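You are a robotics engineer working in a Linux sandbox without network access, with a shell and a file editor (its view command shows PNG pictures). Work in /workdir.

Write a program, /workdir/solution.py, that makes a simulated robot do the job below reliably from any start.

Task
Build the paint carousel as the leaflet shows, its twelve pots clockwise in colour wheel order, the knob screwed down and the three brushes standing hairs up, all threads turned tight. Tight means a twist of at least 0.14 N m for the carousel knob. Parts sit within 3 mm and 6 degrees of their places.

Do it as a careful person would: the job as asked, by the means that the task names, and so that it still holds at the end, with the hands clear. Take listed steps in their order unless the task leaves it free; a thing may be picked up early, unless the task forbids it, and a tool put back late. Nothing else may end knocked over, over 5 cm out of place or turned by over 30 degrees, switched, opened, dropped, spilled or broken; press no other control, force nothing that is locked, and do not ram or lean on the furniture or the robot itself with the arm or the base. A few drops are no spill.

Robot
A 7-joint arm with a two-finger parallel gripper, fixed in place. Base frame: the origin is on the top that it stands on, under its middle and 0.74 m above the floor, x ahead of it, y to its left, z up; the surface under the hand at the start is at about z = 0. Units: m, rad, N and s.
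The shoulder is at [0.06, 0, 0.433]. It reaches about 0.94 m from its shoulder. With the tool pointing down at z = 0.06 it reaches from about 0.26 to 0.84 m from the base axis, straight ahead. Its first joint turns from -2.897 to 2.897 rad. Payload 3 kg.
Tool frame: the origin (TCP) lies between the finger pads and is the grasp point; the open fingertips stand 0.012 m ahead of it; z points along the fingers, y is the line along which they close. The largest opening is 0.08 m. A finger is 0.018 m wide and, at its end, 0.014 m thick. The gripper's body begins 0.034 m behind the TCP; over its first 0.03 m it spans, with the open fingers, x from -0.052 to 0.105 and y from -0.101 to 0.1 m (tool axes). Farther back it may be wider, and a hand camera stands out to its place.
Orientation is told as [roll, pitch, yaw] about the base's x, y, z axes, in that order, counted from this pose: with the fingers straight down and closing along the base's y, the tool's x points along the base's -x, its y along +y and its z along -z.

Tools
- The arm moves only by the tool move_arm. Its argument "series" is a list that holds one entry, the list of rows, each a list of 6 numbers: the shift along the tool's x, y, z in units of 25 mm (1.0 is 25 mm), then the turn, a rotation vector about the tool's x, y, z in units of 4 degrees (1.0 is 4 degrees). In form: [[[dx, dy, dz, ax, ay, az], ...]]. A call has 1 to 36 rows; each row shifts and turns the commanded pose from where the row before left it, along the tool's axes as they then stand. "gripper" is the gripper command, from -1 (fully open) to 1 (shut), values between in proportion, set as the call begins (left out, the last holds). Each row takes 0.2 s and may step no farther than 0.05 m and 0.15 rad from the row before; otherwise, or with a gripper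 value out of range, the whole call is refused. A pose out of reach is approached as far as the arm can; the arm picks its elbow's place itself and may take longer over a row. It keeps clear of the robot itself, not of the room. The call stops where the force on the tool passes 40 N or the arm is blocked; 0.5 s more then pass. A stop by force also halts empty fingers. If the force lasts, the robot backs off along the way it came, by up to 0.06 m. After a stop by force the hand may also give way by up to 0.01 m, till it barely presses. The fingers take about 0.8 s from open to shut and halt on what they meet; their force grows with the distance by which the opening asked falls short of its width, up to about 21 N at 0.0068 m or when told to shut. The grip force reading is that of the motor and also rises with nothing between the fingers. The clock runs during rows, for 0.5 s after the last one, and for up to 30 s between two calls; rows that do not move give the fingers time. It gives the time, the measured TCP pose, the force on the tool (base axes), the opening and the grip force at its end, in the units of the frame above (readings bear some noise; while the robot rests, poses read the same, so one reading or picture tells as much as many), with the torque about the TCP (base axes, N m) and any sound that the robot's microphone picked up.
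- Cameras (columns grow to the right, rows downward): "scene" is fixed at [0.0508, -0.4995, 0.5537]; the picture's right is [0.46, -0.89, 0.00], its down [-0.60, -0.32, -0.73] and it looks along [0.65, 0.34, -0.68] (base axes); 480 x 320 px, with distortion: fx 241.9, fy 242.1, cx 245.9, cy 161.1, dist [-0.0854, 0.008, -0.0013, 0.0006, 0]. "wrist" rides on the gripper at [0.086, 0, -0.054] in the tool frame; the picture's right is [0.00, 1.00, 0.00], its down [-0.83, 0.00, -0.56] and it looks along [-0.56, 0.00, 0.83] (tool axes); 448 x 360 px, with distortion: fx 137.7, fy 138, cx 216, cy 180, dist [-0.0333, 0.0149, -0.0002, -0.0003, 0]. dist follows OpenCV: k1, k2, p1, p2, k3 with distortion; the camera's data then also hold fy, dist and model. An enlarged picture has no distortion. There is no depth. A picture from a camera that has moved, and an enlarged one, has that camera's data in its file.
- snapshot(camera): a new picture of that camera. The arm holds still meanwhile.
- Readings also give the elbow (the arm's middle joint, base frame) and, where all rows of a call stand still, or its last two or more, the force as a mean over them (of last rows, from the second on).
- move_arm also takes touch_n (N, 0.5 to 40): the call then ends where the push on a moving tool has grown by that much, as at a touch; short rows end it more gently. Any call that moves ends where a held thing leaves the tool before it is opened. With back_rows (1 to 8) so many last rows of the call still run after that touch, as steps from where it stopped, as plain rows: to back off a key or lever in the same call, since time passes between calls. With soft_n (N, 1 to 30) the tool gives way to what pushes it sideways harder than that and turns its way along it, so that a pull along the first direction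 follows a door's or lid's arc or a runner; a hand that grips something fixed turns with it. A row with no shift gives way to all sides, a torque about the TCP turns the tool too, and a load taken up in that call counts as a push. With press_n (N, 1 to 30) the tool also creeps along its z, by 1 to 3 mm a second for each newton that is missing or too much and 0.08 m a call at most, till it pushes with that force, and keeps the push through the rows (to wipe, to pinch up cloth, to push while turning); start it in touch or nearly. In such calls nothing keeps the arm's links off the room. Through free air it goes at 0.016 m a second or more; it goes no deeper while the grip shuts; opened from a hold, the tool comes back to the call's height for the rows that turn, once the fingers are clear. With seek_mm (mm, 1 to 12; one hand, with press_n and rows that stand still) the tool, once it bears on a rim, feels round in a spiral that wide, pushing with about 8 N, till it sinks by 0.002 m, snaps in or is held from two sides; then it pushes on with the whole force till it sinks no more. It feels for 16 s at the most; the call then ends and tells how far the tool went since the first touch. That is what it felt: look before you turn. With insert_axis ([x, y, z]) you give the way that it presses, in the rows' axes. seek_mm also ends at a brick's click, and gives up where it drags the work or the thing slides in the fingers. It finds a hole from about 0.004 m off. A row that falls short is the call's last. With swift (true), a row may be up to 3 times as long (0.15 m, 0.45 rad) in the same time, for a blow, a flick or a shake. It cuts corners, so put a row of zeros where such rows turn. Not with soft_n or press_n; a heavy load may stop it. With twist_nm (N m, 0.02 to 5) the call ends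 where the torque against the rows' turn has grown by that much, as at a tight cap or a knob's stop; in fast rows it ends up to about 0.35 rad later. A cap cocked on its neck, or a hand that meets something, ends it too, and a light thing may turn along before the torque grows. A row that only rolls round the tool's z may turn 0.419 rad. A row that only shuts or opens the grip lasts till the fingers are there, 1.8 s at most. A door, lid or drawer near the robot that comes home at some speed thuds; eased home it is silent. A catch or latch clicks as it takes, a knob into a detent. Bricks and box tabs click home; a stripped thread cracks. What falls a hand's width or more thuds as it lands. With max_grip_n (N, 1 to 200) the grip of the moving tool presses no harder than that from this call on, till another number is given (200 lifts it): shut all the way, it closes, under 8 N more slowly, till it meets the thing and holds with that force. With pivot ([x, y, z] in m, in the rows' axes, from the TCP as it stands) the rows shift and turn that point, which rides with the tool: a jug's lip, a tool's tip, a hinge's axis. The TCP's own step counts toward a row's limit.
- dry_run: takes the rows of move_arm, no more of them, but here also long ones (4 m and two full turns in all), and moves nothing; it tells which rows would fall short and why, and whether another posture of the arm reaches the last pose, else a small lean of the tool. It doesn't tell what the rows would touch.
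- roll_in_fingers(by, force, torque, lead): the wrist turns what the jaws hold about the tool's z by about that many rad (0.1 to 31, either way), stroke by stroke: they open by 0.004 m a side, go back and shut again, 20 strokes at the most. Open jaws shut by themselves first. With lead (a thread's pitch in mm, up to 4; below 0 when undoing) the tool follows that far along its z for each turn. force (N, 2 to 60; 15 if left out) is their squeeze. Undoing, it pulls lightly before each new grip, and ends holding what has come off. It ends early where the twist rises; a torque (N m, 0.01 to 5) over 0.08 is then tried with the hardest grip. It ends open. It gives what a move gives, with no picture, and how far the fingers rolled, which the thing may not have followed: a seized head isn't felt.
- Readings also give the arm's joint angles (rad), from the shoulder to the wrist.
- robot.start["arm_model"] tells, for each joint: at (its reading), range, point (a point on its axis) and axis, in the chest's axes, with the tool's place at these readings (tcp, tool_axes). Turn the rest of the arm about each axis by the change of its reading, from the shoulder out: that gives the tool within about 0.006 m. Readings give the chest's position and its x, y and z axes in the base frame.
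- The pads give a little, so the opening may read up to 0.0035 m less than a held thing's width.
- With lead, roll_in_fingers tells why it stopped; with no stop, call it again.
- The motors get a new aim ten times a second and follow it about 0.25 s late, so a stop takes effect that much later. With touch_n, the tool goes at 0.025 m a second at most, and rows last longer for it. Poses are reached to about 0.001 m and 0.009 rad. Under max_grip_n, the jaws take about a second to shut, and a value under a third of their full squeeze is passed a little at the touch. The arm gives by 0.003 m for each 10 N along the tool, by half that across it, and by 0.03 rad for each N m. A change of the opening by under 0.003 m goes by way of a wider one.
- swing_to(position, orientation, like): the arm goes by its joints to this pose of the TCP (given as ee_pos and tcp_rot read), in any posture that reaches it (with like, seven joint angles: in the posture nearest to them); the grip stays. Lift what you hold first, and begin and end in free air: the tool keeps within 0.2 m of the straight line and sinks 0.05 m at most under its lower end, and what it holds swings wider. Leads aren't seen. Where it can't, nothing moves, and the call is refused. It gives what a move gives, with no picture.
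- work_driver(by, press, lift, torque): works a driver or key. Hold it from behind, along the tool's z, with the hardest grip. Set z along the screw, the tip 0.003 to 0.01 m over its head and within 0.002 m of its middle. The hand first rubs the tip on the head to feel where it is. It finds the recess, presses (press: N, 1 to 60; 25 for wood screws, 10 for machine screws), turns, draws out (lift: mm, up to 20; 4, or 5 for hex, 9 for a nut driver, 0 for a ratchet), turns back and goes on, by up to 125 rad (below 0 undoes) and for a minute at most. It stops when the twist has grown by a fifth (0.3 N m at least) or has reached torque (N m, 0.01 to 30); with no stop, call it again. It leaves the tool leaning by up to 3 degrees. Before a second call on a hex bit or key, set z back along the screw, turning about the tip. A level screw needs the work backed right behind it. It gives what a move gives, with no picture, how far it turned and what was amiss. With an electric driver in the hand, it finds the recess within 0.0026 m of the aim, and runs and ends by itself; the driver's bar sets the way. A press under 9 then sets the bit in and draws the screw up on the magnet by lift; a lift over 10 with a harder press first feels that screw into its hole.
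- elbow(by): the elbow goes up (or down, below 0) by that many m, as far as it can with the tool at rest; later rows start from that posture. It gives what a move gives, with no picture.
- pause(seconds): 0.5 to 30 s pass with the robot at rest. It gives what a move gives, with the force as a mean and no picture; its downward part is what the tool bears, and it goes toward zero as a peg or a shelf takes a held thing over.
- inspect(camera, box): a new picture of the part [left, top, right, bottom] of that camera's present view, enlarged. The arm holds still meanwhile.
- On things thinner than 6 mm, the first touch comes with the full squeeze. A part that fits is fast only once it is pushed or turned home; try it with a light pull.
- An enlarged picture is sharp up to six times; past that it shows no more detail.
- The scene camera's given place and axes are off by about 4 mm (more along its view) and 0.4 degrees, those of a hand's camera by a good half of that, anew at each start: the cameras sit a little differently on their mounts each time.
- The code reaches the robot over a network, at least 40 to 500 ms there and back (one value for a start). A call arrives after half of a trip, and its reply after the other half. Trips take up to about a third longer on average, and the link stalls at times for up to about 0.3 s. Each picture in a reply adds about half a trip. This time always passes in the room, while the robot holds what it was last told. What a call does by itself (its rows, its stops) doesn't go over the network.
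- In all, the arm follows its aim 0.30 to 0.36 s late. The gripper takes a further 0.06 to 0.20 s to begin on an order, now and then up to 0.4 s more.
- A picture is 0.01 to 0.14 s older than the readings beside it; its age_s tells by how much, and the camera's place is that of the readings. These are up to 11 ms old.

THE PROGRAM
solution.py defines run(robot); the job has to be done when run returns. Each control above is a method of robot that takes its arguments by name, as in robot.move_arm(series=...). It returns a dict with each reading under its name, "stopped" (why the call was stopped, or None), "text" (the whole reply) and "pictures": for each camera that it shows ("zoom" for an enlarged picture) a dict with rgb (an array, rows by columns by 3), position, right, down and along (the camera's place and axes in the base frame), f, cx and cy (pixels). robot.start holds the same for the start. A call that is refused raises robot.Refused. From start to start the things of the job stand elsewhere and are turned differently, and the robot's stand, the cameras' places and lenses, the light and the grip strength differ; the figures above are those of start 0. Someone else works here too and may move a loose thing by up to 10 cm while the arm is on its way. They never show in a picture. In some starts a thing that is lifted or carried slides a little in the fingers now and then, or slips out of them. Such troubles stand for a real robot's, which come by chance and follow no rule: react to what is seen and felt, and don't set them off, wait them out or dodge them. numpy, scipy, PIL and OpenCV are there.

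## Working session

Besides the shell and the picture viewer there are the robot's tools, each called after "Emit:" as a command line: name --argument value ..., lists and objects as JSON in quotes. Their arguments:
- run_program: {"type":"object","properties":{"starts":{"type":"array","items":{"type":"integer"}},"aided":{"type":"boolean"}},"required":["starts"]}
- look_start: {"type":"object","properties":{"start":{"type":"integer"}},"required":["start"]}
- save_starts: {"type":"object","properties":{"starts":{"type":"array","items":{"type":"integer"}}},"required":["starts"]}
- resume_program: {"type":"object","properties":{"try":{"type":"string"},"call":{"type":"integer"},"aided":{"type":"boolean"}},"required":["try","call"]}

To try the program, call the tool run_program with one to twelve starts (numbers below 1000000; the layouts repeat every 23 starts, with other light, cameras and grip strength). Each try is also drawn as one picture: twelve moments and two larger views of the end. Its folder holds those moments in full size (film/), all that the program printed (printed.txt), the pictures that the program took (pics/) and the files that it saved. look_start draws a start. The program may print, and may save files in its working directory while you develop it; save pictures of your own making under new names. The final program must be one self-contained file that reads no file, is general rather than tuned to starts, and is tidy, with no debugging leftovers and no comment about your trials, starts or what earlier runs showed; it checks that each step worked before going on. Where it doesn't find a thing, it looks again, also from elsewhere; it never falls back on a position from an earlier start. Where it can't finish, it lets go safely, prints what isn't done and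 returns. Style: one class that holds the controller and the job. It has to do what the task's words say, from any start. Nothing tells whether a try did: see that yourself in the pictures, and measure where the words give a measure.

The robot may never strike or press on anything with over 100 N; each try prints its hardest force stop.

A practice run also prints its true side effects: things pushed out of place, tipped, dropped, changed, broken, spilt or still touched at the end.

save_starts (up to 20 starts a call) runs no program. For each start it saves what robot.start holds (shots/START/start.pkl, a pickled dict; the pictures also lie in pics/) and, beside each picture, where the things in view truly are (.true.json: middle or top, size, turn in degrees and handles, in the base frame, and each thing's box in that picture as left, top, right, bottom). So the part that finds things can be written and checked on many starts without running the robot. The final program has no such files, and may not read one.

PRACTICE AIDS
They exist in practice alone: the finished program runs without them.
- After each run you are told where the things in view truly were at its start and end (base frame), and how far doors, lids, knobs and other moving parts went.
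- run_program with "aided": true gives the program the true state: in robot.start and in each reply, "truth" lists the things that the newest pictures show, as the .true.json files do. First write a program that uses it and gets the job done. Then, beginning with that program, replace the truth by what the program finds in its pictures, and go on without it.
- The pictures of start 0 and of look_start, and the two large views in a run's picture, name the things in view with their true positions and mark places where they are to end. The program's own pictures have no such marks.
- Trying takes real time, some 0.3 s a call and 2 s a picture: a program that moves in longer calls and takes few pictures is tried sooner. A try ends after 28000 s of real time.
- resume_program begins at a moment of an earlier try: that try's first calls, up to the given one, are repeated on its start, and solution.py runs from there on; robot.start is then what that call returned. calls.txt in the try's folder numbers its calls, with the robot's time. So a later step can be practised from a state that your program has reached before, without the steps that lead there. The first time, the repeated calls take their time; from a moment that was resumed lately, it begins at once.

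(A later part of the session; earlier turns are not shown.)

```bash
                above = np.r_[corners[2][:2], max(clear, .26), pose[3:]]
                way = np.vstack([corners[:1], self.line(corners[0], corners[1], .012),
                                 self.line(corners[1], above, .018)])
                gap = self.pose_gaps(way, opening, load, skip).min()
                if gap > MIN_GAP and (best is None or gap > best[0] + .002):
                    best = gap, corners if aside.any() else corners[2:]
            if best and best[0] > min(.008, self.pose_gaps(pose[None], opening, None, skip).min() - .002):
                break
        return best and best[1]

    def plan_reach(self, part, hold, xy, z, taking):
        """The best way for the hand to take a part from a place, or to leave it there."""
        opening, load = self.jaw_opening(part), self.load_points(part, hold)
        yaws = bearing(xy) + np.arange(-1.85, 3.5, np.radians(5))
        poses = np.c_[np.tile(np.r_[xy, z + hold.offset[2]], (len(yaws), 1)), yaws, hold.lean + 0 * yaws]
        gaps = self.pose_gaps(poses, opening, skip=[part.name])
        poses, gaps = poses[gaps.min(1) > MIN_GAP], gaps[gaps.min(1) > MIN_GAP]
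        if not len(poses):
            return None
        joints, reached = self.inverse(poses)
        gaps = np.c_[gaps, self.arm_gaps(joints)]
        slack = np.minimum(joints - self.model["range"][:, 0], self.model["range"][:, 1] - joints).min(1)
        costs = ((np.maximum(.018 - gaps, 0) / .01)**2).sum(1) + np.maximum(.35 - slack, 0) * 3
        costs += .05 * np.abs(poses[:, 3] - bearing(xy) - self.pose[3] + bearing(self.pose))
        costs += .1 * np.abs(joints[:, 4])
        usable = np.flatnonzero(reached & (gaps.min(1) > MIN_GAP))
        mounting = not taking and z > .02
        skip = [part.name] + ["rack"] * (part.kind == "brush")
        lift = POST.top + .012 - z if mounting and part.kind != "pot" else .02 if mounting else part.shape.free
        for k in usable[np.argsort(costs[usable])][:12]:
            full = self.way_out(poses[k], 2 * part.shape.grip[0], load, lift, skip)
            empty = full and self.way_out(poses[k], opening, None, max(lift, .01), [part.name])
            if empty:
                joints, reached = self.inverse(np.array([*full, *empty]))
                if reached.all() and self.arm_gaps(joints).min() > MIN_GAP:
                    return Record(pose=poses[k], full=full, empty=empty, hold=hold, cost=costs[k])
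        return None

    @staticmethod
    def jaw_opening(part):
        return 2 * part.shape.grip[0] + (.012 if part.kind == "pot" else .016)

    @staticmethod
    def usual_hold(part, lean):
        """The grip on a standing part, high enough for the fingertips to miss the table."""
        tip = .012 * np.cos(lean) + .0095 * abs(np.sin(lean)) + .0025
        return Record(offset=np.array([0, 0, max(part.shape.grip[1], tip - part.z)]), lean=lean)

    def plan_drop(self, part, hold, xy, z):
        """As plan_reach; a part that goes on the post is let go as low as the hand can take it."""
        for height in np.arange(z, POST.shoulder - .008, .004) if z > .02 and part.kind in SEATS else ():
            plan = self.plan_reach(part, hold, xy, height, False)
            if plan:
                plan.cost += (height - z) * 60
                return plan
        return self.plan_reach(part, hold, xy, z, False)

    def plan_move(self, part, xy, z, leans):
        """The grip that suits both the taking and the leaving of a part, or None."""
        best = None
        for rank, lean in enumerate(leans):
            if best and best[0] < .4 * rank:
                break
            hold = self.usual_hold(part, lean)
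            take = self.plan_reach(part, hold, part.xy, part.z, True)
            leave = take and self.plan_drop(part, hold, xy, z)
            if leave and (best is None or take.cost + leave.cost + .4 * rank < best[0]):
                best = take.cost + leave.cost + .4 * rank, take
        return best and best[1]

    def free_spots(self, part, near):
        """Places on the table with room for a part and the hand, best first."""
        grid = np.stack(np.meshgrid(*[np.arange(a, b, .02) for a, b in zip(*self.bounds)]), -1).reshape(-1, 2)
        radius, reach = part.shape.solids[0][0], np.linalg.norm(grid - WAIST, axis=1)
        grid = grid[self.open_ground(grid) & self.on_table(grid, radius + .06) & (reach > .3) & (reach < .72)
                    & (np.linalg.norm(grid - self.foot.xy, axis=1) > .21 + radius)]
        column = np.stack([np.c_[grid, np.full(len(grid), z)] for z in (.012, .08)], 1)
        room = self.gaps(column, radius + .06, [part.name]).min(1) + .06
        cost = np.linalg.norm(grid - near, axis=1) - 6 * room
        spots = []
        for xy in grid[np.argsort(cost)][np.sort(cost) < np.inf][:150]:
            if all(np.linalg.norm(xy - other) > .06 for other in spots):
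                spots.append(xy)
        return spots[:6]
E
python - <<'E'
p='/workdir/src/30_sight.py'; s=open(p).read()
s=s.replace('''half=max(np.ptp(ends), LEAFLET.width) / 2, raw=np.ptp(ends))
        self.rear = rear
''','''half=(LEAFLET.width + abs(LEAFLET.width - np.ptp(ends))) / 2)
        self.walls = [np.r_[back, 0, front + LEAFLET.depth]]
''')
s=s.replace('finger_points(self.reading["gripper_width"])','finger_points(self.opening)')
open(p,'w').write(s)
E
cat > src/60_job.py <<'E'

    # ------------------------------------------------------------ handling parts

    def take(self, part, xy, z, leans):
        """Picks a part up with a grip that can leave it at the given place; False if there is none."""
        for _ in range(4):
            plan = self.plan_move(part, xy, z, leans)
            if plan is None:
                return False
            self.set_jaws(self.jaw_opening(part))
            self.travel(plan.empty[-1])
            others_moved = self.refresh()
            radius, height = part.shape.face
            view = self.snap(np.r_[part.xy, part.z + height], radius + .022)
            self.hide_tall(view)
            found = self.locate(view, part, part.xy, part.z)
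            if found is None:
                part.xy = None
                raise RuntimeError(f"the {part.name} is not where it was")
            shift, part.xy = np.r_[found - plan.pose[:2], 0, 0, 0], found
            if not others_moved and self.pose_gaps((plan.pose + shift)[None], self.jaw_opening(part),
                                                   skip=[part.name]).min() > MIN_GAP * .7:
                break
        else:
            raise RuntimeError(f"the {part.name} does not keep still")
        pose = plan.pose + shift
        self.settle(plan.empty[-1] + shift)
        for corner in [*plan.empty[-2::-1], plan.pose]:
            if not self.feel(corner + shift):
                for way_back in plan.empty:
                    if way_back[2] >= self.tcp[2] - .003:
                        self.go(way_back + shift)
                raise RuntimeError(f"the hand touched something on its way to the {part.name}")
        self.settle(pose)
        self.set_jaws(0)
        if abs(self.opening + .0007 - 2 * part.shape.grip[0]) > .003:
            self.set_jaws(self.jaw_opening(part))
            for corner in plan.empty:
                self.go(corner + shift)
            raise RuntimeError(f"the jaws missed the {part.name}")
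        offset = (self.tcp - np.r_[part.xy, part.z]) @ turn_z(self.pose[3]) * [1, 0, 1]
        if part.kind == "washer" and part.z > 0:
            self.peg = part.xy
        self.held, self.hold, part.state = part, Record(offset=offset, lean=self.pose[4]), "held"
        self.follow(self.line(self.pose, pose + [0, 0, part.shape.free, 0, 0], .006))
        for corner in plan.full:
            self.go(corner + shift)
        return True

    def pose_for(self, xy, z, yaw):
        """The pose that has the held part upright with its underside at this place."""
        return np.r_[np.r_[xy, z] + turn_z(yaw) @ self.hold.offset, yaw, self.hold.lean]

    def underside(self):
        return self.tcp[2] - self.hold.offset[2]

    def bring(self, xy, z):
        """Carries the held part over a place; returns the plan for leaving it there."""
        part = self.held
        for _ in range(3):
            plan, before = self.plan_drop(part, self.hold, xy, z), self.hold
            if plan is None:
                raise RuntimeError(f"the hand has no room to set the {part.name} down")
            self.travel(plan.full[-1])
            self.measure_hold()
            if abs(self.hold.lean - before.lean) < .05 and np.linalg.norm(self.hold.offset - before.offset) < .003:
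                break
        plan.z = plan.pose[2] - before.offset[2]
        for corner in plan.full[-2::-1]:
            self.feel(corner)
        return plan

    def insert(self, xy, yaw, rim, depth):
        """Lowers the held part past a rim that may catch it, feeling round for the way in."""
        self.feel(self.pose_for(xy, rim + .004, yaw))
        if self.underside() > rim + .008:
            raise RuntimeError(f"something is in the way of the {self.held.name}")
        nudges = [np.zeros(2)] + [radius * heading(k * 2 * np.pi / count + radius * 500)
                                  for radius, count in ((.0008, 5), (.0017, 8)) for k in range(count)]
        for nudge in nudges:
            self.settle(self.pose_for(xy + nudge, max(self.underside() + .001 * nudge.any(), rim + .0025), yaw))
            self.feel(self.pose_for(xy + nudge, rim - depth - .001, yaw), .0015, 4.)
            if self.underside() < rim - depth + .0012:
                return xy + nudge
        raise RuntimeError(f"the {self.held.name} does not go in")

    def lower(self, xy, yaw, z, seated):
        """Lowers the held part to a height; if it is to be seated there, till it bears."""
        for _ in range(6):
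            before = self.underside()
            if before < z + .005 or (not self.feel(self.pose_for(xy, z + .004 * seated, yaw), force=6.)
                                     and self.underside() > before - .001):
                break
        if self.underside() > z + .007:
            raise RuntimeError(f"the {self.held.name} is held up on its way down")
        if seated:
            self.feel(self.pose_for(xy, z - .002, yaw), .0015, 3.)

    def release(self, plan, xy, z, state):
        part, self.held = self.held, None
        part.xy, part.z, part.state = np.array(xy), z, state
        shift = np.r_[self.tcp[:2] - plan.pose[:2], 0, 0, self.pose[4] - plan.pose[4]]
        self.set_jaws(self.jaw_opening(part))
        self.follow(self.line(self.pose, self.pose + [0, 0, .012 * (len(plan.empty) == 1), 0, 0], .006))
        for corner in plan.empty:
            self.go(corner + shift)

    def put_down(self, spots):
        """Stands the held part on the table at the first of these spots that the hand can use."""
        part = self.held
        xy = next((xy for xy in spots if self.plan_reach(part, self.hold, xy, 0, False)), None)
        if xy is None:
            raise RuntimeError(f"there is no room for the {part.name}")
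        plan = self.bring(xy, 0)
        self.lower(xy, plan.pose[3], 0, True)
        self.release(plan, xy, 0, "loose")

    def move_aside(self, part):
        """Carries a part to an open place on the table."""
        spots = self.free_spots(part, part.xy)
        if not any(self.take(part, xy, 0, UPRIGHT) for xy in spots[:3]):
            raise RuntimeError(f"the hand cannot get at the {part.name}")
        self.put_down(spots)

    def fetch(self, part, xy, z, leans=None):
        """Picks a part up for a place, by way of an open spot if it stands awkwardly."""
        leans = leans or part.shape.leans
        if not self.take(part, xy, z, leans):
            self.move_aside(part)
            if not self.take(part, xy, z, leans):
                raise RuntimeError(f"no grip on the {part.name} suits its place")

    # ------------------------------------------------------------ the job

    def survey(self):
        """Sweeps the camera over the table from high up."""
        def station(side):
            return np.r_[WAIST + .35 * heading(side), .5, side, .08]

        self.go(np.r_[self.tcp[:2], max(self.tcp[2], .42), self.pose[3:]])
        views = []
        for direction in (-1, 1):
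            side = 0 if direction < 0 else np.pi / 6
            while abs(side) < 2.2:
                if not self.follow(self.arc(self.pose, station(side), .04)):
                    break
                for box in ([0, 0, 448, 360], [122, 0, 310, 151], [142, 118, 290, 237]):
                    views.append(self.make_view(self.robot.inspect(camera="wrist", box=box)["pictures"]["zoom"]))
                hsv = cv2.cvtColor(views[-3].rgb[60:225], cv2.COLOR_RGB2HSV)
                green = colour_match(hsv, ((105, 160), (.2, .55), (45, 200))) > .5
                if (green[:, 250:] if direction > 0 else green[:, :182]).mean() < .04:
                    break
                side += direction * np.pi / 6
        return views

    def find_all(self, views):
        if not self.rack or all(brush.state == "loose" for brush in self.brushes):
            self.find_rack(views)
            if self.rack:
                for k, brush in enumerate(self.brushes):
                    brush.xy = self.rack.xy + (k - 1) * RACK.pitch * heading(self.rack.angle)
        large = [part for part in [self.foot, *self.loose()] if part.state == "loose" and part.shape.face[0] > .027]
        small = [part for part in self.loose() if part.shape.face[0] < .027]
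        for part in large + small:
            part.xy = None
        for group in (large, small):
            for name, (xy, _) in (self.find_parts(views, group) if group else {}).items():
                self.parts[name].xy = xy

    def get_bearings(self):
        """Maps the table, calibrates the camera, and maps it again with the calibrated camera."""
        views = self.survey()
        self.map_room(views)
        self.find_all(views)
        if self.foot.xy is None or self.parts["block"].xy is None:
            raise RuntimeError("the foot or the brush block was not found")
        self.calibrate()
        self.map_room(views)
        self.fit_leaflet(views)
        self.find_all(views)

    def make_room(self):
        """Moves away the parts that the turntable would land on or cover."""
        for _ in range(8):
            crowding = [part for part in self.loose() if part.kind != "turntable" and part.xy is not None
                        and np.linalg.norm(part.xy - self.foot.xy) < .14 + part.shape.face[0]]
            if not crowding:
                return
            self.move_aside(max(crowding, key=lambda part: part.shape.face[1]))
            self.measure_post()

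    def thread_on(self, part):
        """Slides the washer, turntable, sleeve or block down the post."""
        seat = SEATS[part.kind]
        if part.kind in ("washer", "turntable"):
            self.measure_post()
        if part.kind == "turntable":
            self.make_room()
        self.fetch(part, self.foot.xy, seat)
        plan = self.bring(self.foot.xy, seat)
        yaw = plan.pose[3]
        xy = self.insert(self.foot.xy, yaw, POST.top, .005)
        xy = self.insert(xy, yaw, POST.shoulder, .004)
        self.lower(xy, yaw, plan.z, plan.z < seat + .001)
        self.release(plan, self.foot.xy, seat, "mounted")

    def seat_pot(self, pot):
        if self.wheel_angle is None:
            self.read_wheel()
        number = self.pots.index(pot)
        self.fetch(pot, self.pockets[number], POCKETS.floor)
        plan = self.bring(self.pockets[number], POCKETS.floor)
        xy = self.insert(self.pockets[number], plan.pose[3], POCKETS.rim, .005)
        self.lower(xy, plan.pose[3], POCKETS.floor - .002, True)
        self.release(plan, xy, POCKETS.floor, "mounted")
        if not self.read_wheel()[1][number]:
            raise RuntimeError(f"the {pot.name} pot is not in its pocket")

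    def screw_knob(self, knob):
        self.fetch(knob, self.foot.xy, SEATS["knob"], (0,))
        plan = self.bring(self.foot.xy, SEATS["knob"])
        self.insert(self.foot.xy, plan.pose[3], POST.top, .003)
        self.held, knob.state, knob.xy, knob.z = None, "mounted", self.foot.xy, SEATS["knob"]
        rolled = 0
        while rolled < 70:
            reading = self.read(self.robot.roll_in_fingers(by=18, force=15, torque=.19, lead=POST.lead_mm))
            rolled += max(reading["fingers rolled"], 3)
            if reading["stopped"]:
                break
        self.set_jaws(0)
        twists = []
        for _ in range(12):
            self.read(self.robot.move_arm(series=[[[0, 0, 0, 0, 0, .6], [0] * 6, [0] * 6]]))
            twists.append(self.reading["ft_torque"][2])
            if np.sum(np.array(twists) > POST.tight + .04) >= 2:
                break
        self.set_jaws(self.jaw_opening(knob))
        self.go(self.pose + [0, 0, .05, 0, 0])

    def stand_brush(self, brush):
        holes = self.read_block()
        taken = [other.xy for other in self.brushes if other.state == "mounted"]
        holes = [xy for xy in holes if all(np.linalg.norm(xy - other) > .015 for other in taken)]
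        xy = max(holes, key=lambda xy: np.linalg.norm(xy - WAIST))
        self.fetch(brush, xy, BRUSH_HOLES.floor)
        plan = self.bring(xy, BRUSH_HOLES.floor)
        xy = self.insert(xy, plan.pose[3], BRUSH_HOLES.rim, .005)
        self.lower(xy, plan.pose[3], BRUSH_HOLES.floor, True)
        self.release(plan, xy, BRUSH_HOLES.floor, "mounted")

    def build(self):
        self.get_bearings()
        steps = {"pot": self.seat_pot, "knob": self.screw_knob, "brush": self.stand_brush}
        for part in list(self.parts.values())[1:]:
            steps.get(part.kind, self.thread_on)(part)


def run(robot):
    CarouselBuilder(robot).build()
E
dev/build.sh; sed -i "s/'leaf %.3f gap %.3f rear %.3f'%(c.leaflet.raw,\(.*\),c.rear\[3\]-c.leaflet.middle@c.leaflet.back)/'leaf %.3f gap %.3f'%(c.leaflet.half,\1)/; s/c.map_room(V); rk/c.map_room(V); c.fit_leaflet(V); rk/" dev/q1.py; python dev/q1.py 0 23 | cut -c1-150
```

```text
0 3.2s tab [1.242 0.834] leaf 0.215 gap 0.120 rack 0.95 low [('green', 0.71), ('block', 0.82), ('indigo', 0.87)] bad {'brush 1': 999, 'brush 2': 999, 
1 1.8s tab [0.799 1.351] leaf 0.221 gap 0.164 rack 0.90 low [('block', 0.82), ('knob', 0.83), ('red', 0.84)] bad {'brush 1': 999, 'brush 2': 999, 'bru
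2 1.6s tab [0.796 1.228] leaf 0.217 gap 0.203 rack 0.93 low [('block', 0.8), ('indigo', 0.89), ('blue', 0.89)] bad {'red': 8, 'indigo': 7, 'violet': 7
3 1.7s tab [0.804 1.232] leaf 0.220 gap 0.120 rack 0.98 low [('block', 0.83), ('knob', 0.84), ('red', 0.91)] bad {'foot': 8, 'sleeve': 7, 'brush 1': 9
4 1.6s tab [1.226 0.797] leaf 0.217 gap 0.153 rack 0.98 low [('teal', 0.86), ('green', 0.87), ('block', 0.89)] bad {'yellow': 8, 'green': 7, 'magenta'
5 1.6s tab [1.216 0.796] leaf 0.233 gap 0.213 rack 0.91 low [('block', 0.82), ('turntable', 0.89), ('red', 0.89)] bad {'coral': 8, 'teal': 9, 'brush 1
6 1.9s tab [1.263 0.792] leaf 0.218 gap 0.133 rack 0.96 low [('red', 0.81), ('block', 0.84), ('sleeve', 0.86)] bad {'turntable': 7, 'sleeve': 11, 'bru
7 2.6s tab [1.236 0.8  ] leaf 0.218 gap 0.152 rack 0.91 low [('block', 0.85), ('red', 0.89), ('indigo', 0.89)] bad {'sleeve': 11, 'brush 1': 999, 'bru
8 1.5s tab [0.807 1.244] leaf 0.227 gap 0.142 rack 0.94 low [('green', 0.83), ('block', 0.86), ('red', 0.89)] bad {'brush 1': 999, 'brush 2': 999, 'br
9 1.8s tab [1.232 0.8  ] leaf 0.215 gap 0.159 rack 0.91 low [('coral', 0.61), ('block', 0.83), ('knob', 0.91)] bad {'foot': 7, 'lime': 7, 'brush 1': 9
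10 1.6s tab [0.788 1.212] leaf 0.216 gap 0.115 rack 0.95 low [('blue', 0.84), ('block', 0.84), ('green', 0.89)] bad {'foot': 9, 'turntable': 14, 'oran
11 1.4s tab [1.252 0.816] leaf 0.218 gap 0.196 rack 0.95 low [('green', 0.81), ('indigo', 0.83), ('block', 0.85)] bad {'green': 7, 'brush 1': 999, 'br
12 3.5s tab [1.233 0.803] leaf 0.218 gap 0.137 rack 0.97 low [('block', 0.83), ('teal', 0.86), ('green', 0.86)] bad {'brush 1': 999, 'brush 2': 999, '
13 1.7s tab [1.228 0.804] leaf 0.216 gap 0.192 rack 0.91 low [('knob', 0.75), ('block', 0.84), ('green', 0.84)] bad {'foot': 8, 'red': 10, 'coral': 10
14 2.7s tab [1.23  0.793] leaf 0.218 gap 0.129 rack 0.95 low [('green', 0.84), ('block', 0.85), ('sleeve', 0.85)] bad {'red': 7, 'green': 7, 'sleeve':
15 1.5s tab [0.796 1.228] leaf 0.219 gap 0.149 rack 0.97 low [('block', 0.84), ('indigo', 0.92), ('red', 0.92)] bad {'brush 1': 999, 'brush 2': 999, '
16 1.5s tab [0.799 1.249] leaf 0.219 gap 0.110 rack 0.93 low [('block', 0.81), ('green', 0.87), ('indigo', 0.9)] bad {'brush 1': 999, 'brush 2': 999, 
17 1.5s tab [1.24  0.808] leaf 0.218 gap 0.215 rack 0.98 low [('block', 0.84), ('red', 0.84), ('indigo', 0.91)] bad {'green': 9, 'brush 1': 999, 'brus
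18 2.7s tab [1.242 0.837] leaf 0.220 gap 0.195 rack 0.98 low [('indigo', 0.84), ('sleeve', 0.86), ('block', 0.87)] bad {'blue': 7, 'sleeve': 9, 'brush
19 1.7s tab [0.808 1.24 ] leaf 0.216 gap 0.158 rack 0.90 low [('red', 0.77), ('block', 0.81), ('green', 0.87)] bad {'brush 1': 999, 'brush 2': 999, 'b
20 1.5s tab [1.224 0.792] leaf 0.216 gap 0.107 rack 0.94 low [('block', 0.72), ('teal', 0.86), ('sleeve', 0.9)] bad {'foot': 9, 'red': 7, 'coral': 8, 
21 2.7s tab [1.236 0.806] leaf 0.219 gap 0.142 rack 0.96 low [('sleeve', 0.8), ('indigo', 0.84), ('red', 0.84)] bad {'brush 1': 999, 'brush 2': 999, '
22 1.7s tab [0.8   1.228] leaf 0.217 gap 0.103 rack 0.95 low [('indigo', 0.75), ('green', 0.79), ('sleeve', 0.87)] bad {'brush 1': 999, 'brush 2': 999
```

```bash
cd /workdir; ls; ls src dev; wc -l src/*; cat dev/build.sh
```

```text
dev
pics
runs
shots
solution.py
src
start0
view
dev:
build.sh
cal10.npy
data.py
e1.py
h1.py
lib0.py
m.py
mont.py
p0.py
p1.py
q1.py
q2.py
s1.py
s2.py
sol.py
t1.py
t2.py
t3.py
t4.py
t5.py
t6.py
t7.py
t8.py
tab.py
v0.py

src:
10_head.py
20_geometry.py
25_class.py
27_arm.py
30_sight.py
40_measure.py
50_move.py
60_job.py
   82 src/10_head.py
  127 src/20_geometry.py
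   28 src/25_class.py
  101 src/27_arm.py
  163 src/30_sight.py
  268 src/40_measure.py
  227 src/50_move.py
  259 src/60_job.py
 1255 total
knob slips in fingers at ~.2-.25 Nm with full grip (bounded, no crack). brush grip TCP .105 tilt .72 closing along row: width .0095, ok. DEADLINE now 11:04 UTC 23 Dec
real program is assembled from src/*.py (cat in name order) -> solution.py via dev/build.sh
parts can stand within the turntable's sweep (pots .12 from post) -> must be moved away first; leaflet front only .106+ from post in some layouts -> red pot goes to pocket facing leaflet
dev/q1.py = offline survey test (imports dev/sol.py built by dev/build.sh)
#!/bin/sh
cat /workdir/src/*.py > /workdir/dev/sol.py
```

```bash
cd /workdir; cat src/10_head.py src/20_geometry.py src/25_class.py src/27_arm.py
```

```text
"""Builds the paint carousel from its loose parts, as its leaflet shows.

The wrist camera maps the table and measures each part; a small planner picks
the hand's turn and lean for each grip so that hand and arm stay clear of
everything else.  A pose is [x, y, z, yaw, lean]: the jaws always close along a
level line, and a positive lean lifts the camera's side of the hand.
"""
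from types import SimpleNamespace as Record

import cv2
import numpy as np
from scipy.optimize import least_squares, linear_sum_assignment
from scipy.spatial.transform import Rotation

# ---------------------------------------------------------------- the parts

# Colours are ranges of hue, saturation and value, with the table scaled to TABLE_RGB.
WHEEL = {"red": ((-2, 5), (.45, 1), (100, 300)), "coral": ((13, 19), (.45, 1), (115, 340)),
         "orange": ((30, 38), (.5, 1), (120, 340)), "amber": ((45, 53), (.55, 1), (115, 320)),
         "yellow": ((57, 71), (.5, 1), (125, 350)), "lime": ((79, 86), (.55, 1), (115, 320)),
         "green": ((131, 141), (.5, 1), (75, 210)), "teal": ((172, 181), (.5, 1), (85, 260)),
         "blue": ((211, 219), (.5, 1), (110, 320)), "indigo": ((226, 243), (.28, 1), (45, 160)),
         "violet": ((263, 274), (.38, 1), (90, 270)), "magenta": ((321, 330), (.45, 1), (105, 300))}
TABLE_RGB = np.float32([85, 112, 90])

UPRIGHT = (0, .25, -.25, .45, -.45, .72, .85, 1.0)
LEANING = (.72, .85, .45, .25, 0, -.25, -.45)

# solids: (radius, bottom, top) over the underside; rest: the underside's height in store;
# face: (radius, height) of the disc seen from above; rims: (radius, height, visible share)
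# of the circles that show as edges; grip: (radius, height) of the place where the jaws take
# hold; free: the lift that takes it off what it stands on; leans: the hand's, best first.
SHAPES = {
    "foot": Record(solids=[(.075, 0, .014), (.045, 0, .022), (.005, 0, .147)], rest=0,
                   face=(.075, .012), colour=((0, 360), (0, 1), (0, 72)),
                   rims=[(.0025, .147, "all")]),
    "washer": Record(solids=[(.026, 0, .005)], rest=.012,
                     face=(.026, .005), colour=((37, 54), (.4, 1), (90, 400)),
                     rims=[(.0258, .0045, "far"), (.0258, .0005, "near"), (.0058, .005, "all")],
                     grip=(.026, .0065), free=.012, leans=LEANING),
    "turntable": Record(solids=[(.126, 0, .013), (.018, 0, .048)], rest=0,
                        face=(.126, .013), colour=((30, 56), (.25, .65), (85, 400)),
                        rims=[(.126, .013, "far"), (.018, .048, "all"), (.0057, .048, "all")],
                        grip=(.018, .036), free=.006, leans=LEANING),
    "pot": Record(solids=[(.017, 0, .046)], rest=0, face=(.017, .046), colour=None,
                  rims=[(.0167, .046, "all"), (.0163, 0, "near")],
                  grip=(.017, .038), free=.008, leans=UPRIGHT),
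    "sleeve": Record(solids=[(.012, 0, .02)], rest=0,
                     face=(.012, .02), colour=((0, 360), (0, .6), (0, 60)),
                     rims=[(.012, .02, "far"), (.012, 0, "near"), (.006, .02, "all")],
                     grip=(.012, .016), free=.008, leans=LEANING),
    "block": Record(solids=[(.029, 0, .04)], rest=0,
                    face=(.029, .04), colour=((0, 360), (0, .2), (140, 400)),
                    rims=[(.02887, .04, "all"), (.0063, .04, "all")],
                    grip=(.029, .03), free=.008, leans=LEANING),
    "knob": Record(solids=[(.012, 0, .02)], rest=0,
                   face=(.012, .014), colour=((38, 58), (.55, 1), (60, 400)),
                   rims=[(.0118, .013, "far"), (.0118, 0, "near")],
                   grip=(.012, .0155), free=.008, leans=UPRIGHT),
    "brush": Record(solids=[(.0065, 0, .15)], rest=.005,
                    face=(.006, .15), colour=((28, 55), (.2, .65), (110, 400)),
                    rims=[(.0058, .15, "all"), (.0048, 0, "near")],
                    grip=(.005, .1), free=.036, leans=(.72, .85, 1.0)),
}
RACK = Record(half=(.072, .026), top=.035, pitch=.048, colour=((8, 40), (.35, 1), (25, 135)))
LEAFLET = Record(width=.425, run=.155, top=.255, depth=.2)
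POST = Record(top=.147, shoulder=.134, lead_mm=1.25, tight=.14)
POCKETS = Record(ring=.1, radius=.0182, rim=.04, floor=.033)
BRUSH_HOLES = Record(ring=.0195, radius=.0068, rim=.135, floor=.1)
# Height of each part's underside on the finished post.
SEATS = {"washer": .022, "turntable": .027, "sleeve": .075, "block": .095, "knob": .136}

# ---------------------------------------------------------------- the robot

TOOL_DOWN = np.diag([-1., 1., -1.])
CAMERA = np.array([.086, 0, -.054])
CAMERA_AXES = np.array([[0, 1, 0], [-.8267, 0, -.5625], [-.5625, 0, .8267]])
WAIST = np.array([.06, 0.])
STAND = Record(low=(-.195, -.128, .072), high=(.147, .217, .101))
STAND_COLUMNS = [(.06, 0, .09, .1, .55), (-.02, 0, .1, .1, .2), (-.16, .17, .04, .1, 1.2),
                 (0, .03, .11, 0, .1)]
MIN_GAP = .003


# ---------------------------------------------------------------- geometry

def wrap(angle):
    return (angle + np.pi) % (2 * np.pi) - np.pi


def heading(angle):
    return np.stack([np.cos(angle), np.sin(angle)], -1)


def bearing(xy):
    """Direction of a place as seen from the arm's first joint."""
    return np.arctan2(xy[..., 1] - WAIST[1], xy[..., 0] - WAIST[0])


def tool_axes(yaw, lean):
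    """The tool's axes as columns; works on arrays too."""
    cy, sy, cl, sl = np.broadcast_arrays(np.cos(yaw), np.sin(yaw), np.cos(lean), np.sin(lean))
    rows = [[-cy * cl, -sy, -cy * sl], [-sy * cl, cy, -sy * sl], [sl, 0 * sl, -cl]]
    return np.stack([np.stack(row, -1) for row in rows], -2)


def circle(centre, radius, angles):
    return np.asarray(centre) + np.c_[radius * heading(angles), 0 * angles]


def box_skin(low, high, step=.012):
    """Points on the faces of a box."""
    grid = np.meshgrid(*[np.linspace(a, b, max(2, int(np.ceil((b - a) / step)) + 1))
                         for a, b in zip(low, high)])
    points = np.stack(grid, -1).reshape(-1, 3)
    return points[(np.isclose(points, low) | np.isclose(points, high)).any(1)]


def box_planes(centre, angle, half, bottom, top):
    """An upright box as rows (normal, offset); inside, normal . p - offset < 0."""
    planes = [[0, 0, 1, top], [0, 0, -1, -bottom]]
    for k in range(4):
        normal = heading(angle + k * np.pi / 2)
        planes.append([*normal, 0, normal @ centre + half[k % 2]])
    return np.array(planes, float)


def finger_points(opening):
    one = np.array([[x, opening / 2 + y, z] for z, thick in ((.012, .014), (0, .016), (-.011, .018),
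                                                            (-.022, .024), (-.034, .028))
                    for x in (-.0095, 0, .0095) for y in (0, thick)])
    return np.vstack([one, one * [1, -1, 1]])


def hand_points():
    """The skin of the hand without its fingers, in the tool frame."""
    body = box_skin((-.02, -.102, -.105), (.02, .102, -.034))
    body[:, 0] *= 1 + (-.034 - body[:, 2]) * 7.5
    camera = box_skin((-.0135,) * 3, (.0135,) * 3, .014) @ CAMERA_AXES + [.0925, 0, -.062]
    stalk = np.vstack([np.linspace([.033, y, -.084], [.078, y, -.063], 6) for y in (-.006, .006)])
    flange = [circle([0, 0, z], .046, np.arange(16) * np.pi / 8) for z in (-.103, -.125, -.15)]
    return np.vstack([body, camera, stalk, *flange,
                      box_skin((-.052, -.018, -.082), (-.03, .018, -.039)),
                      box_skin((-.032, -.092, -.142), (.032, -.04, -.1), .03),
                      box_skin((-.007, .04, -.127), (.007, .106, -.1), .03)])


HAND = hand_points()


# ---------------------------------------------------------------- pictures

def colour_match(hsv, colour):
    """How well each pixel fits the given hue, saturation and value ranges, 0 to 1."""
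    (h0, h1), (s0, s1), (v0, v1) = colour
    hue = np.abs((hsv[..., 0] - (h0 + h1) / 2 + 180) % 360 - 180) - (h1 - h0) / 2
    saturation = np.maximum(s0 - hsv[..., 1], hsv[..., 1] - s1)
    value = np.maximum(v0 - hsv[..., 2], hsv[..., 2] - v1)
    return (np.clip(1 - hue / 14, 0, 1) * np.clip(1 - saturation / .12, 0, 1)
            * np.clip(1 - value / 25, 0, 1)).astype(np.float32)


def disc_response(match, radius, cell):
    """High where a disc of this radius matches and the ring around it does not."""
    reach = int(np.ceil((radius * 1.1 + .011) / cell))
    distance = np.hypot(*np.mgrid[-reach:reach + 1, -reach:reach + 1]) * cell
    inside = distance <= radius - .001
    ring = (distance >= radius * 1.1 + .002) & (distance <= radius * 1.1 + .011)
    return cv2.filter2D(match, -1, np.float32(inside / inside.sum() - ring / ring.sum()))


def peaks(response, count, spacing):
    """The (column, row) of the highest separate peaks."""
    response, found = response.copy(), []
    for _ in range(count):
        found.append(cv2.minMaxLoc(response)[3])
        cv2.circle(response, found[-1], int(spacing), -1., -1)
    return found


def outline(rims, eye):
    """Points and tangents of an upright part's rims that show from eye, in its own frame."""
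    toward, away = np.arctan2(eye[1], eye[0]), np.hypot(eye[0], eye[1])
    points, tangents = [], []
    for radius, height, share in rims:
        half = np.arccos(min(1, radius / max(away, 1e-6)))
        if share == "near" and half < .3:
            continue
        angles = toward + {"all": np.linspace(0, 2 * np.pi, 48, endpoint=False),
                           "far": np.linspace(half, 2 * np.pi - half, 36),
                           "near": np.linspace(-half, half, 24) * .85}[share]
        points.append(circle([0, 0, height], radius, angles))
        tangents.append(circle([0, 0, 0], 1, angles + np.pi / 2))
    return np.vstack(points), np.vstack(tangents)


def ring_outline(centres, radius):
    """Points and tangents of level circles about these centres."""
    angles = np.arange(32) * np.pi / 16
    return (np.vstack([circle(centre, radius, angles) for centre in centres]),
            np.tile(circle([0, 0, 0], 1, angles + np.pi / 2), (len(centres), 1)))


def joined(*outlines):
    return tuple(np.vstack(column) for column in zip(*outlines))


def turn_z(angle):
    return Rotation.from_rotvec([0, 0, angle]).as_matrix()


class CarouselBuilder:
    """The controller and the job.  A step that fails raises RuntimeError."""

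    def __init__(self, robot):
        self.robot = robot
        self.model = {key: np.array(value, float) for key, value in robot.start["arm_model"].items()}
        self.chest = np.array(robot.start["chest position"])
        self.lens = np.zeros(6)
        self.tint = self.rack = self.peg = self.held = self.wheel_angle = None
        self.gain = np.ones(3, np.float32)
        self.parts = {}
        for name in ("foot", "washer", "turntable", *WHEEL, "sleeve", "block", "knob",
                     "brush 1", "brush 2", "brush 3"):
            kind = "pot" if name in WHEEL else name.split()[0]
            shape = SHAPES[kind]
            self.parts[name] = Record(name=name, kind=kind, shape=shape, xy=None, z=shape.rest,
                                      colour=WHEEL.get(name, shape.colour), state="loose")
        self.foot = self.parts["foot"]
        self.pots = [self.parts[name] for name in WHEEL]
        self.brushes = [part for part in self.parts.values() if part.kind == "brush"]
        self.read(robot.start)

    def loose(self):
        """The parts that lie about on the table."""
        return [part for part in self.parts.values()
                if part.state == "loose" and part.kind not in ("foot", "brush")]

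    # ------------------------------------------------------------ the arm and what it must miss

    def forward(self, joints):
        """For rows of joint angles: the tool's place and axes, and each joint's point and axis."""
        model, count = self.model, len(joints)
        turn, shift = np.tile(np.eye(3), (count, 1, 1)), np.tile(self.chest, (count, 1))
        points, axes = [], []
        for k, (point, axis) in enumerate(zip(model["point"], model["axis"])):
            points.append(turn @ point + shift)
            axes.append(turn @ axis)
            turn = turn @ Rotation.from_rotvec(np.outer(joints[:, k] - model["at"][k], axis)).as_matrix()
            shift = points[-1] - turn @ point
        return turn @ model["tcp"] + shift, turn @ model["tool_axes"].T, np.stack(points, 1), np.stack(axes, 1)

    def inverse(self, poses):
        """Joint angles with the elbow high, and whether they reach each pose."""
        goal, side = tool_axes(poses[:, 3], poses[:, 4]), bearing(poses)
        joints = np.tile([0, .4, 0, 2.0, 0, .7, 0], (len(poses), 1))
        joints[:, 0], joints[:, 6] = side, side - poses[:, 3]
        low, high = self.model["range"].T + [[.06], [-.06]]
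        for step in range(45):
            tcp, tool, points, axes = self.forward(joints)
            twist = Rotation.from_matrix(goal @ tool.transpose(0, 2, 1)).as_rotvec()
            error = np.c_[poses[:, :3] - tcp, .3 * twist]
            jacobian = np.concatenate([np.cross(axes, tcp[:, None] - points), .3 * axes], 2)
            pull = np.array([0, 0, 1, 0, .02, 0, 0]) * (2e-3 if step < 33 else 0)
            normal = jacobian @ jacobian.transpose(0, 2, 1) + np.diag(pull + (2e-3 if step < 15 else 2e-4))
            change = np.linalg.solve(normal, jacobian @ error[..., None] - (pull * joints)[..., None])[..., 0]
            joints = np.clip(joints + np.clip(change, -.3, .3), low, high)
        return joints, np.linalg.norm(error, axis=1) < .001

    def obstacles(self, skip=()):
        """Upright cylinders (x, y, radius, bottom, top) and convex blocks (rows of planes)."""
        cylinders = list(STAND_COLUMNS)
        for part in self.parts.values():
            if part.xy is not None and part.state != "held" and part.name not in skip:
                cylinders += [(*part.xy, r, part.z + z0, part.z + z1) for r, z0, z1 in part.shape.solids]
        if self.peg is not None and "washer" not in skip:
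            cylinders.append((*self.peg, .016, 0, .019))
        low, high = np.array(STAND.low), np.array(STAND.high)
        blocks = [box_planes((low + high)[:2] / 2, 0, (high - low)[:2] / 2, low[2], high[2])]
        if self.rack and "rack" not in skip:
            blocks.append(box_planes(self.rack.xy, self.rack.angle, RACK.half, 0, RACK.top))
        sheet = self.leaflet
        slope = np.r_[-sheet.back * LEAFLET.top, LEAFLET.run] / np.hypot(LEAFLET.top, LEAFLET.run)
        stand = box_planes(sheet.middle + sheet.back * LEAFLET.depth / 2, np.arctan2(*sheet.back[::-1]),
                           (LEAFLET.depth / 2, sheet.half), 0, LEAFLET.top)
        blocks.append(np.vstack([stand, np.r_[slope, slope[:2] @ sheet.middle]]))
        return cylinders, blocks + [-wall[None] for wall in self.walls]

    def gaps(self, points, radii=0., skip=()):
        """For each row of points, its distance from each obstacle, up to 0.05."""
        cylinders, blocks = self.obstacles(skip)
        points = points.astype(np.float32)
        radii = np.broadcast_to(np.float32(radii), points.shape[1:2])
        low, high = points.min(0) - radii[:, None] - .05, points.max(0) + radii[:, None] + .05
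        result = np.full((len(points), len(cylinders) + len(blocks)), .05)
        for k, (x, y, radius, bottom, top) in enumerate(cylinders):
            near = ((low < [x + radius, y + radius, top]) & (high > [x - radius, y - radius, bottom])).all(1)
            if near.any():
                p = points[:, near]
                across = np.hypot(p[..., 0] - x, p[..., 1] - y) - radius
                along = np.maximum(bottom - p[..., 2], p[..., 2] - top)
                distance = np.where((across > 0) & (along > 0), np.hypot(across, along),
                                    np.maximum(across, along))
                result[:, k] = (distance - radii[near]).min(1)
        for k, planes in enumerate(blocks, len(cylinders)):
            distance = np.max([points @ plane[:3] - plane[3] for plane in np.float32(planes)], 0)
            result[:, k] = (distance - radii).min(1)
        return np.minimum(result, .05)

    def hand_gaps(self, tcp, tool, opening, load=None, skip=()):
        """Distances of the hand, and of what it holds, from each obstacle and the table."""
        local = np.vstack([HAND, finger_points(opening)] + ([] if load is None else [load]))
        points = local @ tool.transpose(0, 2, 1) + tcp[:, None]
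        return np.c_[self.gaps(points, skip=skip), points[:, :len(HAND), 2].min(1).clip(max=.05)]

    def pose_gaps(self, poses, opening, load=None, skip=()):
        return self.hand_gaps(poses[:, :3], tool_axes(poses[:, 3], poses[:, 4]), opening, load, skip)

    def arm_gaps(self, joints):
        """The least distance of forearm and wrist from any obstacle or the table."""
        _, _, points, axes = self.forward(joints)
        elbow, wrist, last, along, side = points[:, 3], points[:, 5], points[:, 6], axes[:, 4], axes[:, 5]
        last = last + axes[:, 6] * np.sum((wrist - last) * axes[:, 6], 1, keepdims=True)
        balls = [(elbow, .085), (wrist - .3 * along, .075), (wrist - .22 * along, .065), (wrist, .06),
                 (last, .052), (last + .04 * axes[:, 6], .05), (last - .045 * axes[:, 6], .052)]
        balls += [(wrist + sign * .075 * side - back * along, radius)
                  for sign in (-1, 1) for back, radius in ((0, .055), (.08, .045), (.15, .04))]
        centres, radii = np.stack([ball[0] for ball in balls], 1), np.array([ball[1] for ball in balls])
        return np.minimum(self.gaps(centres, radii).min(1), (centres[..., 2] - radii).min(1))

    def load_points(self, part, hold):
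        """The skin of a part in the tool frame, held as given."""
        skin = [circle([0, 0, z], radius, np.linspace(0, 2 * np.pi, int(8 + 500 * radius), endpoint=False))
                for radius, z0, z1 in part.shape.solids for z in np.linspace(z0, z1, int(2 + 40 * (z1 - z0)))]
        return (np.vstack(skin) - hold.offset) @ tool_axes(0., hold.lean)

    def load(self):
        return self.load_points(self.held, self.hold) if self.held else None
```

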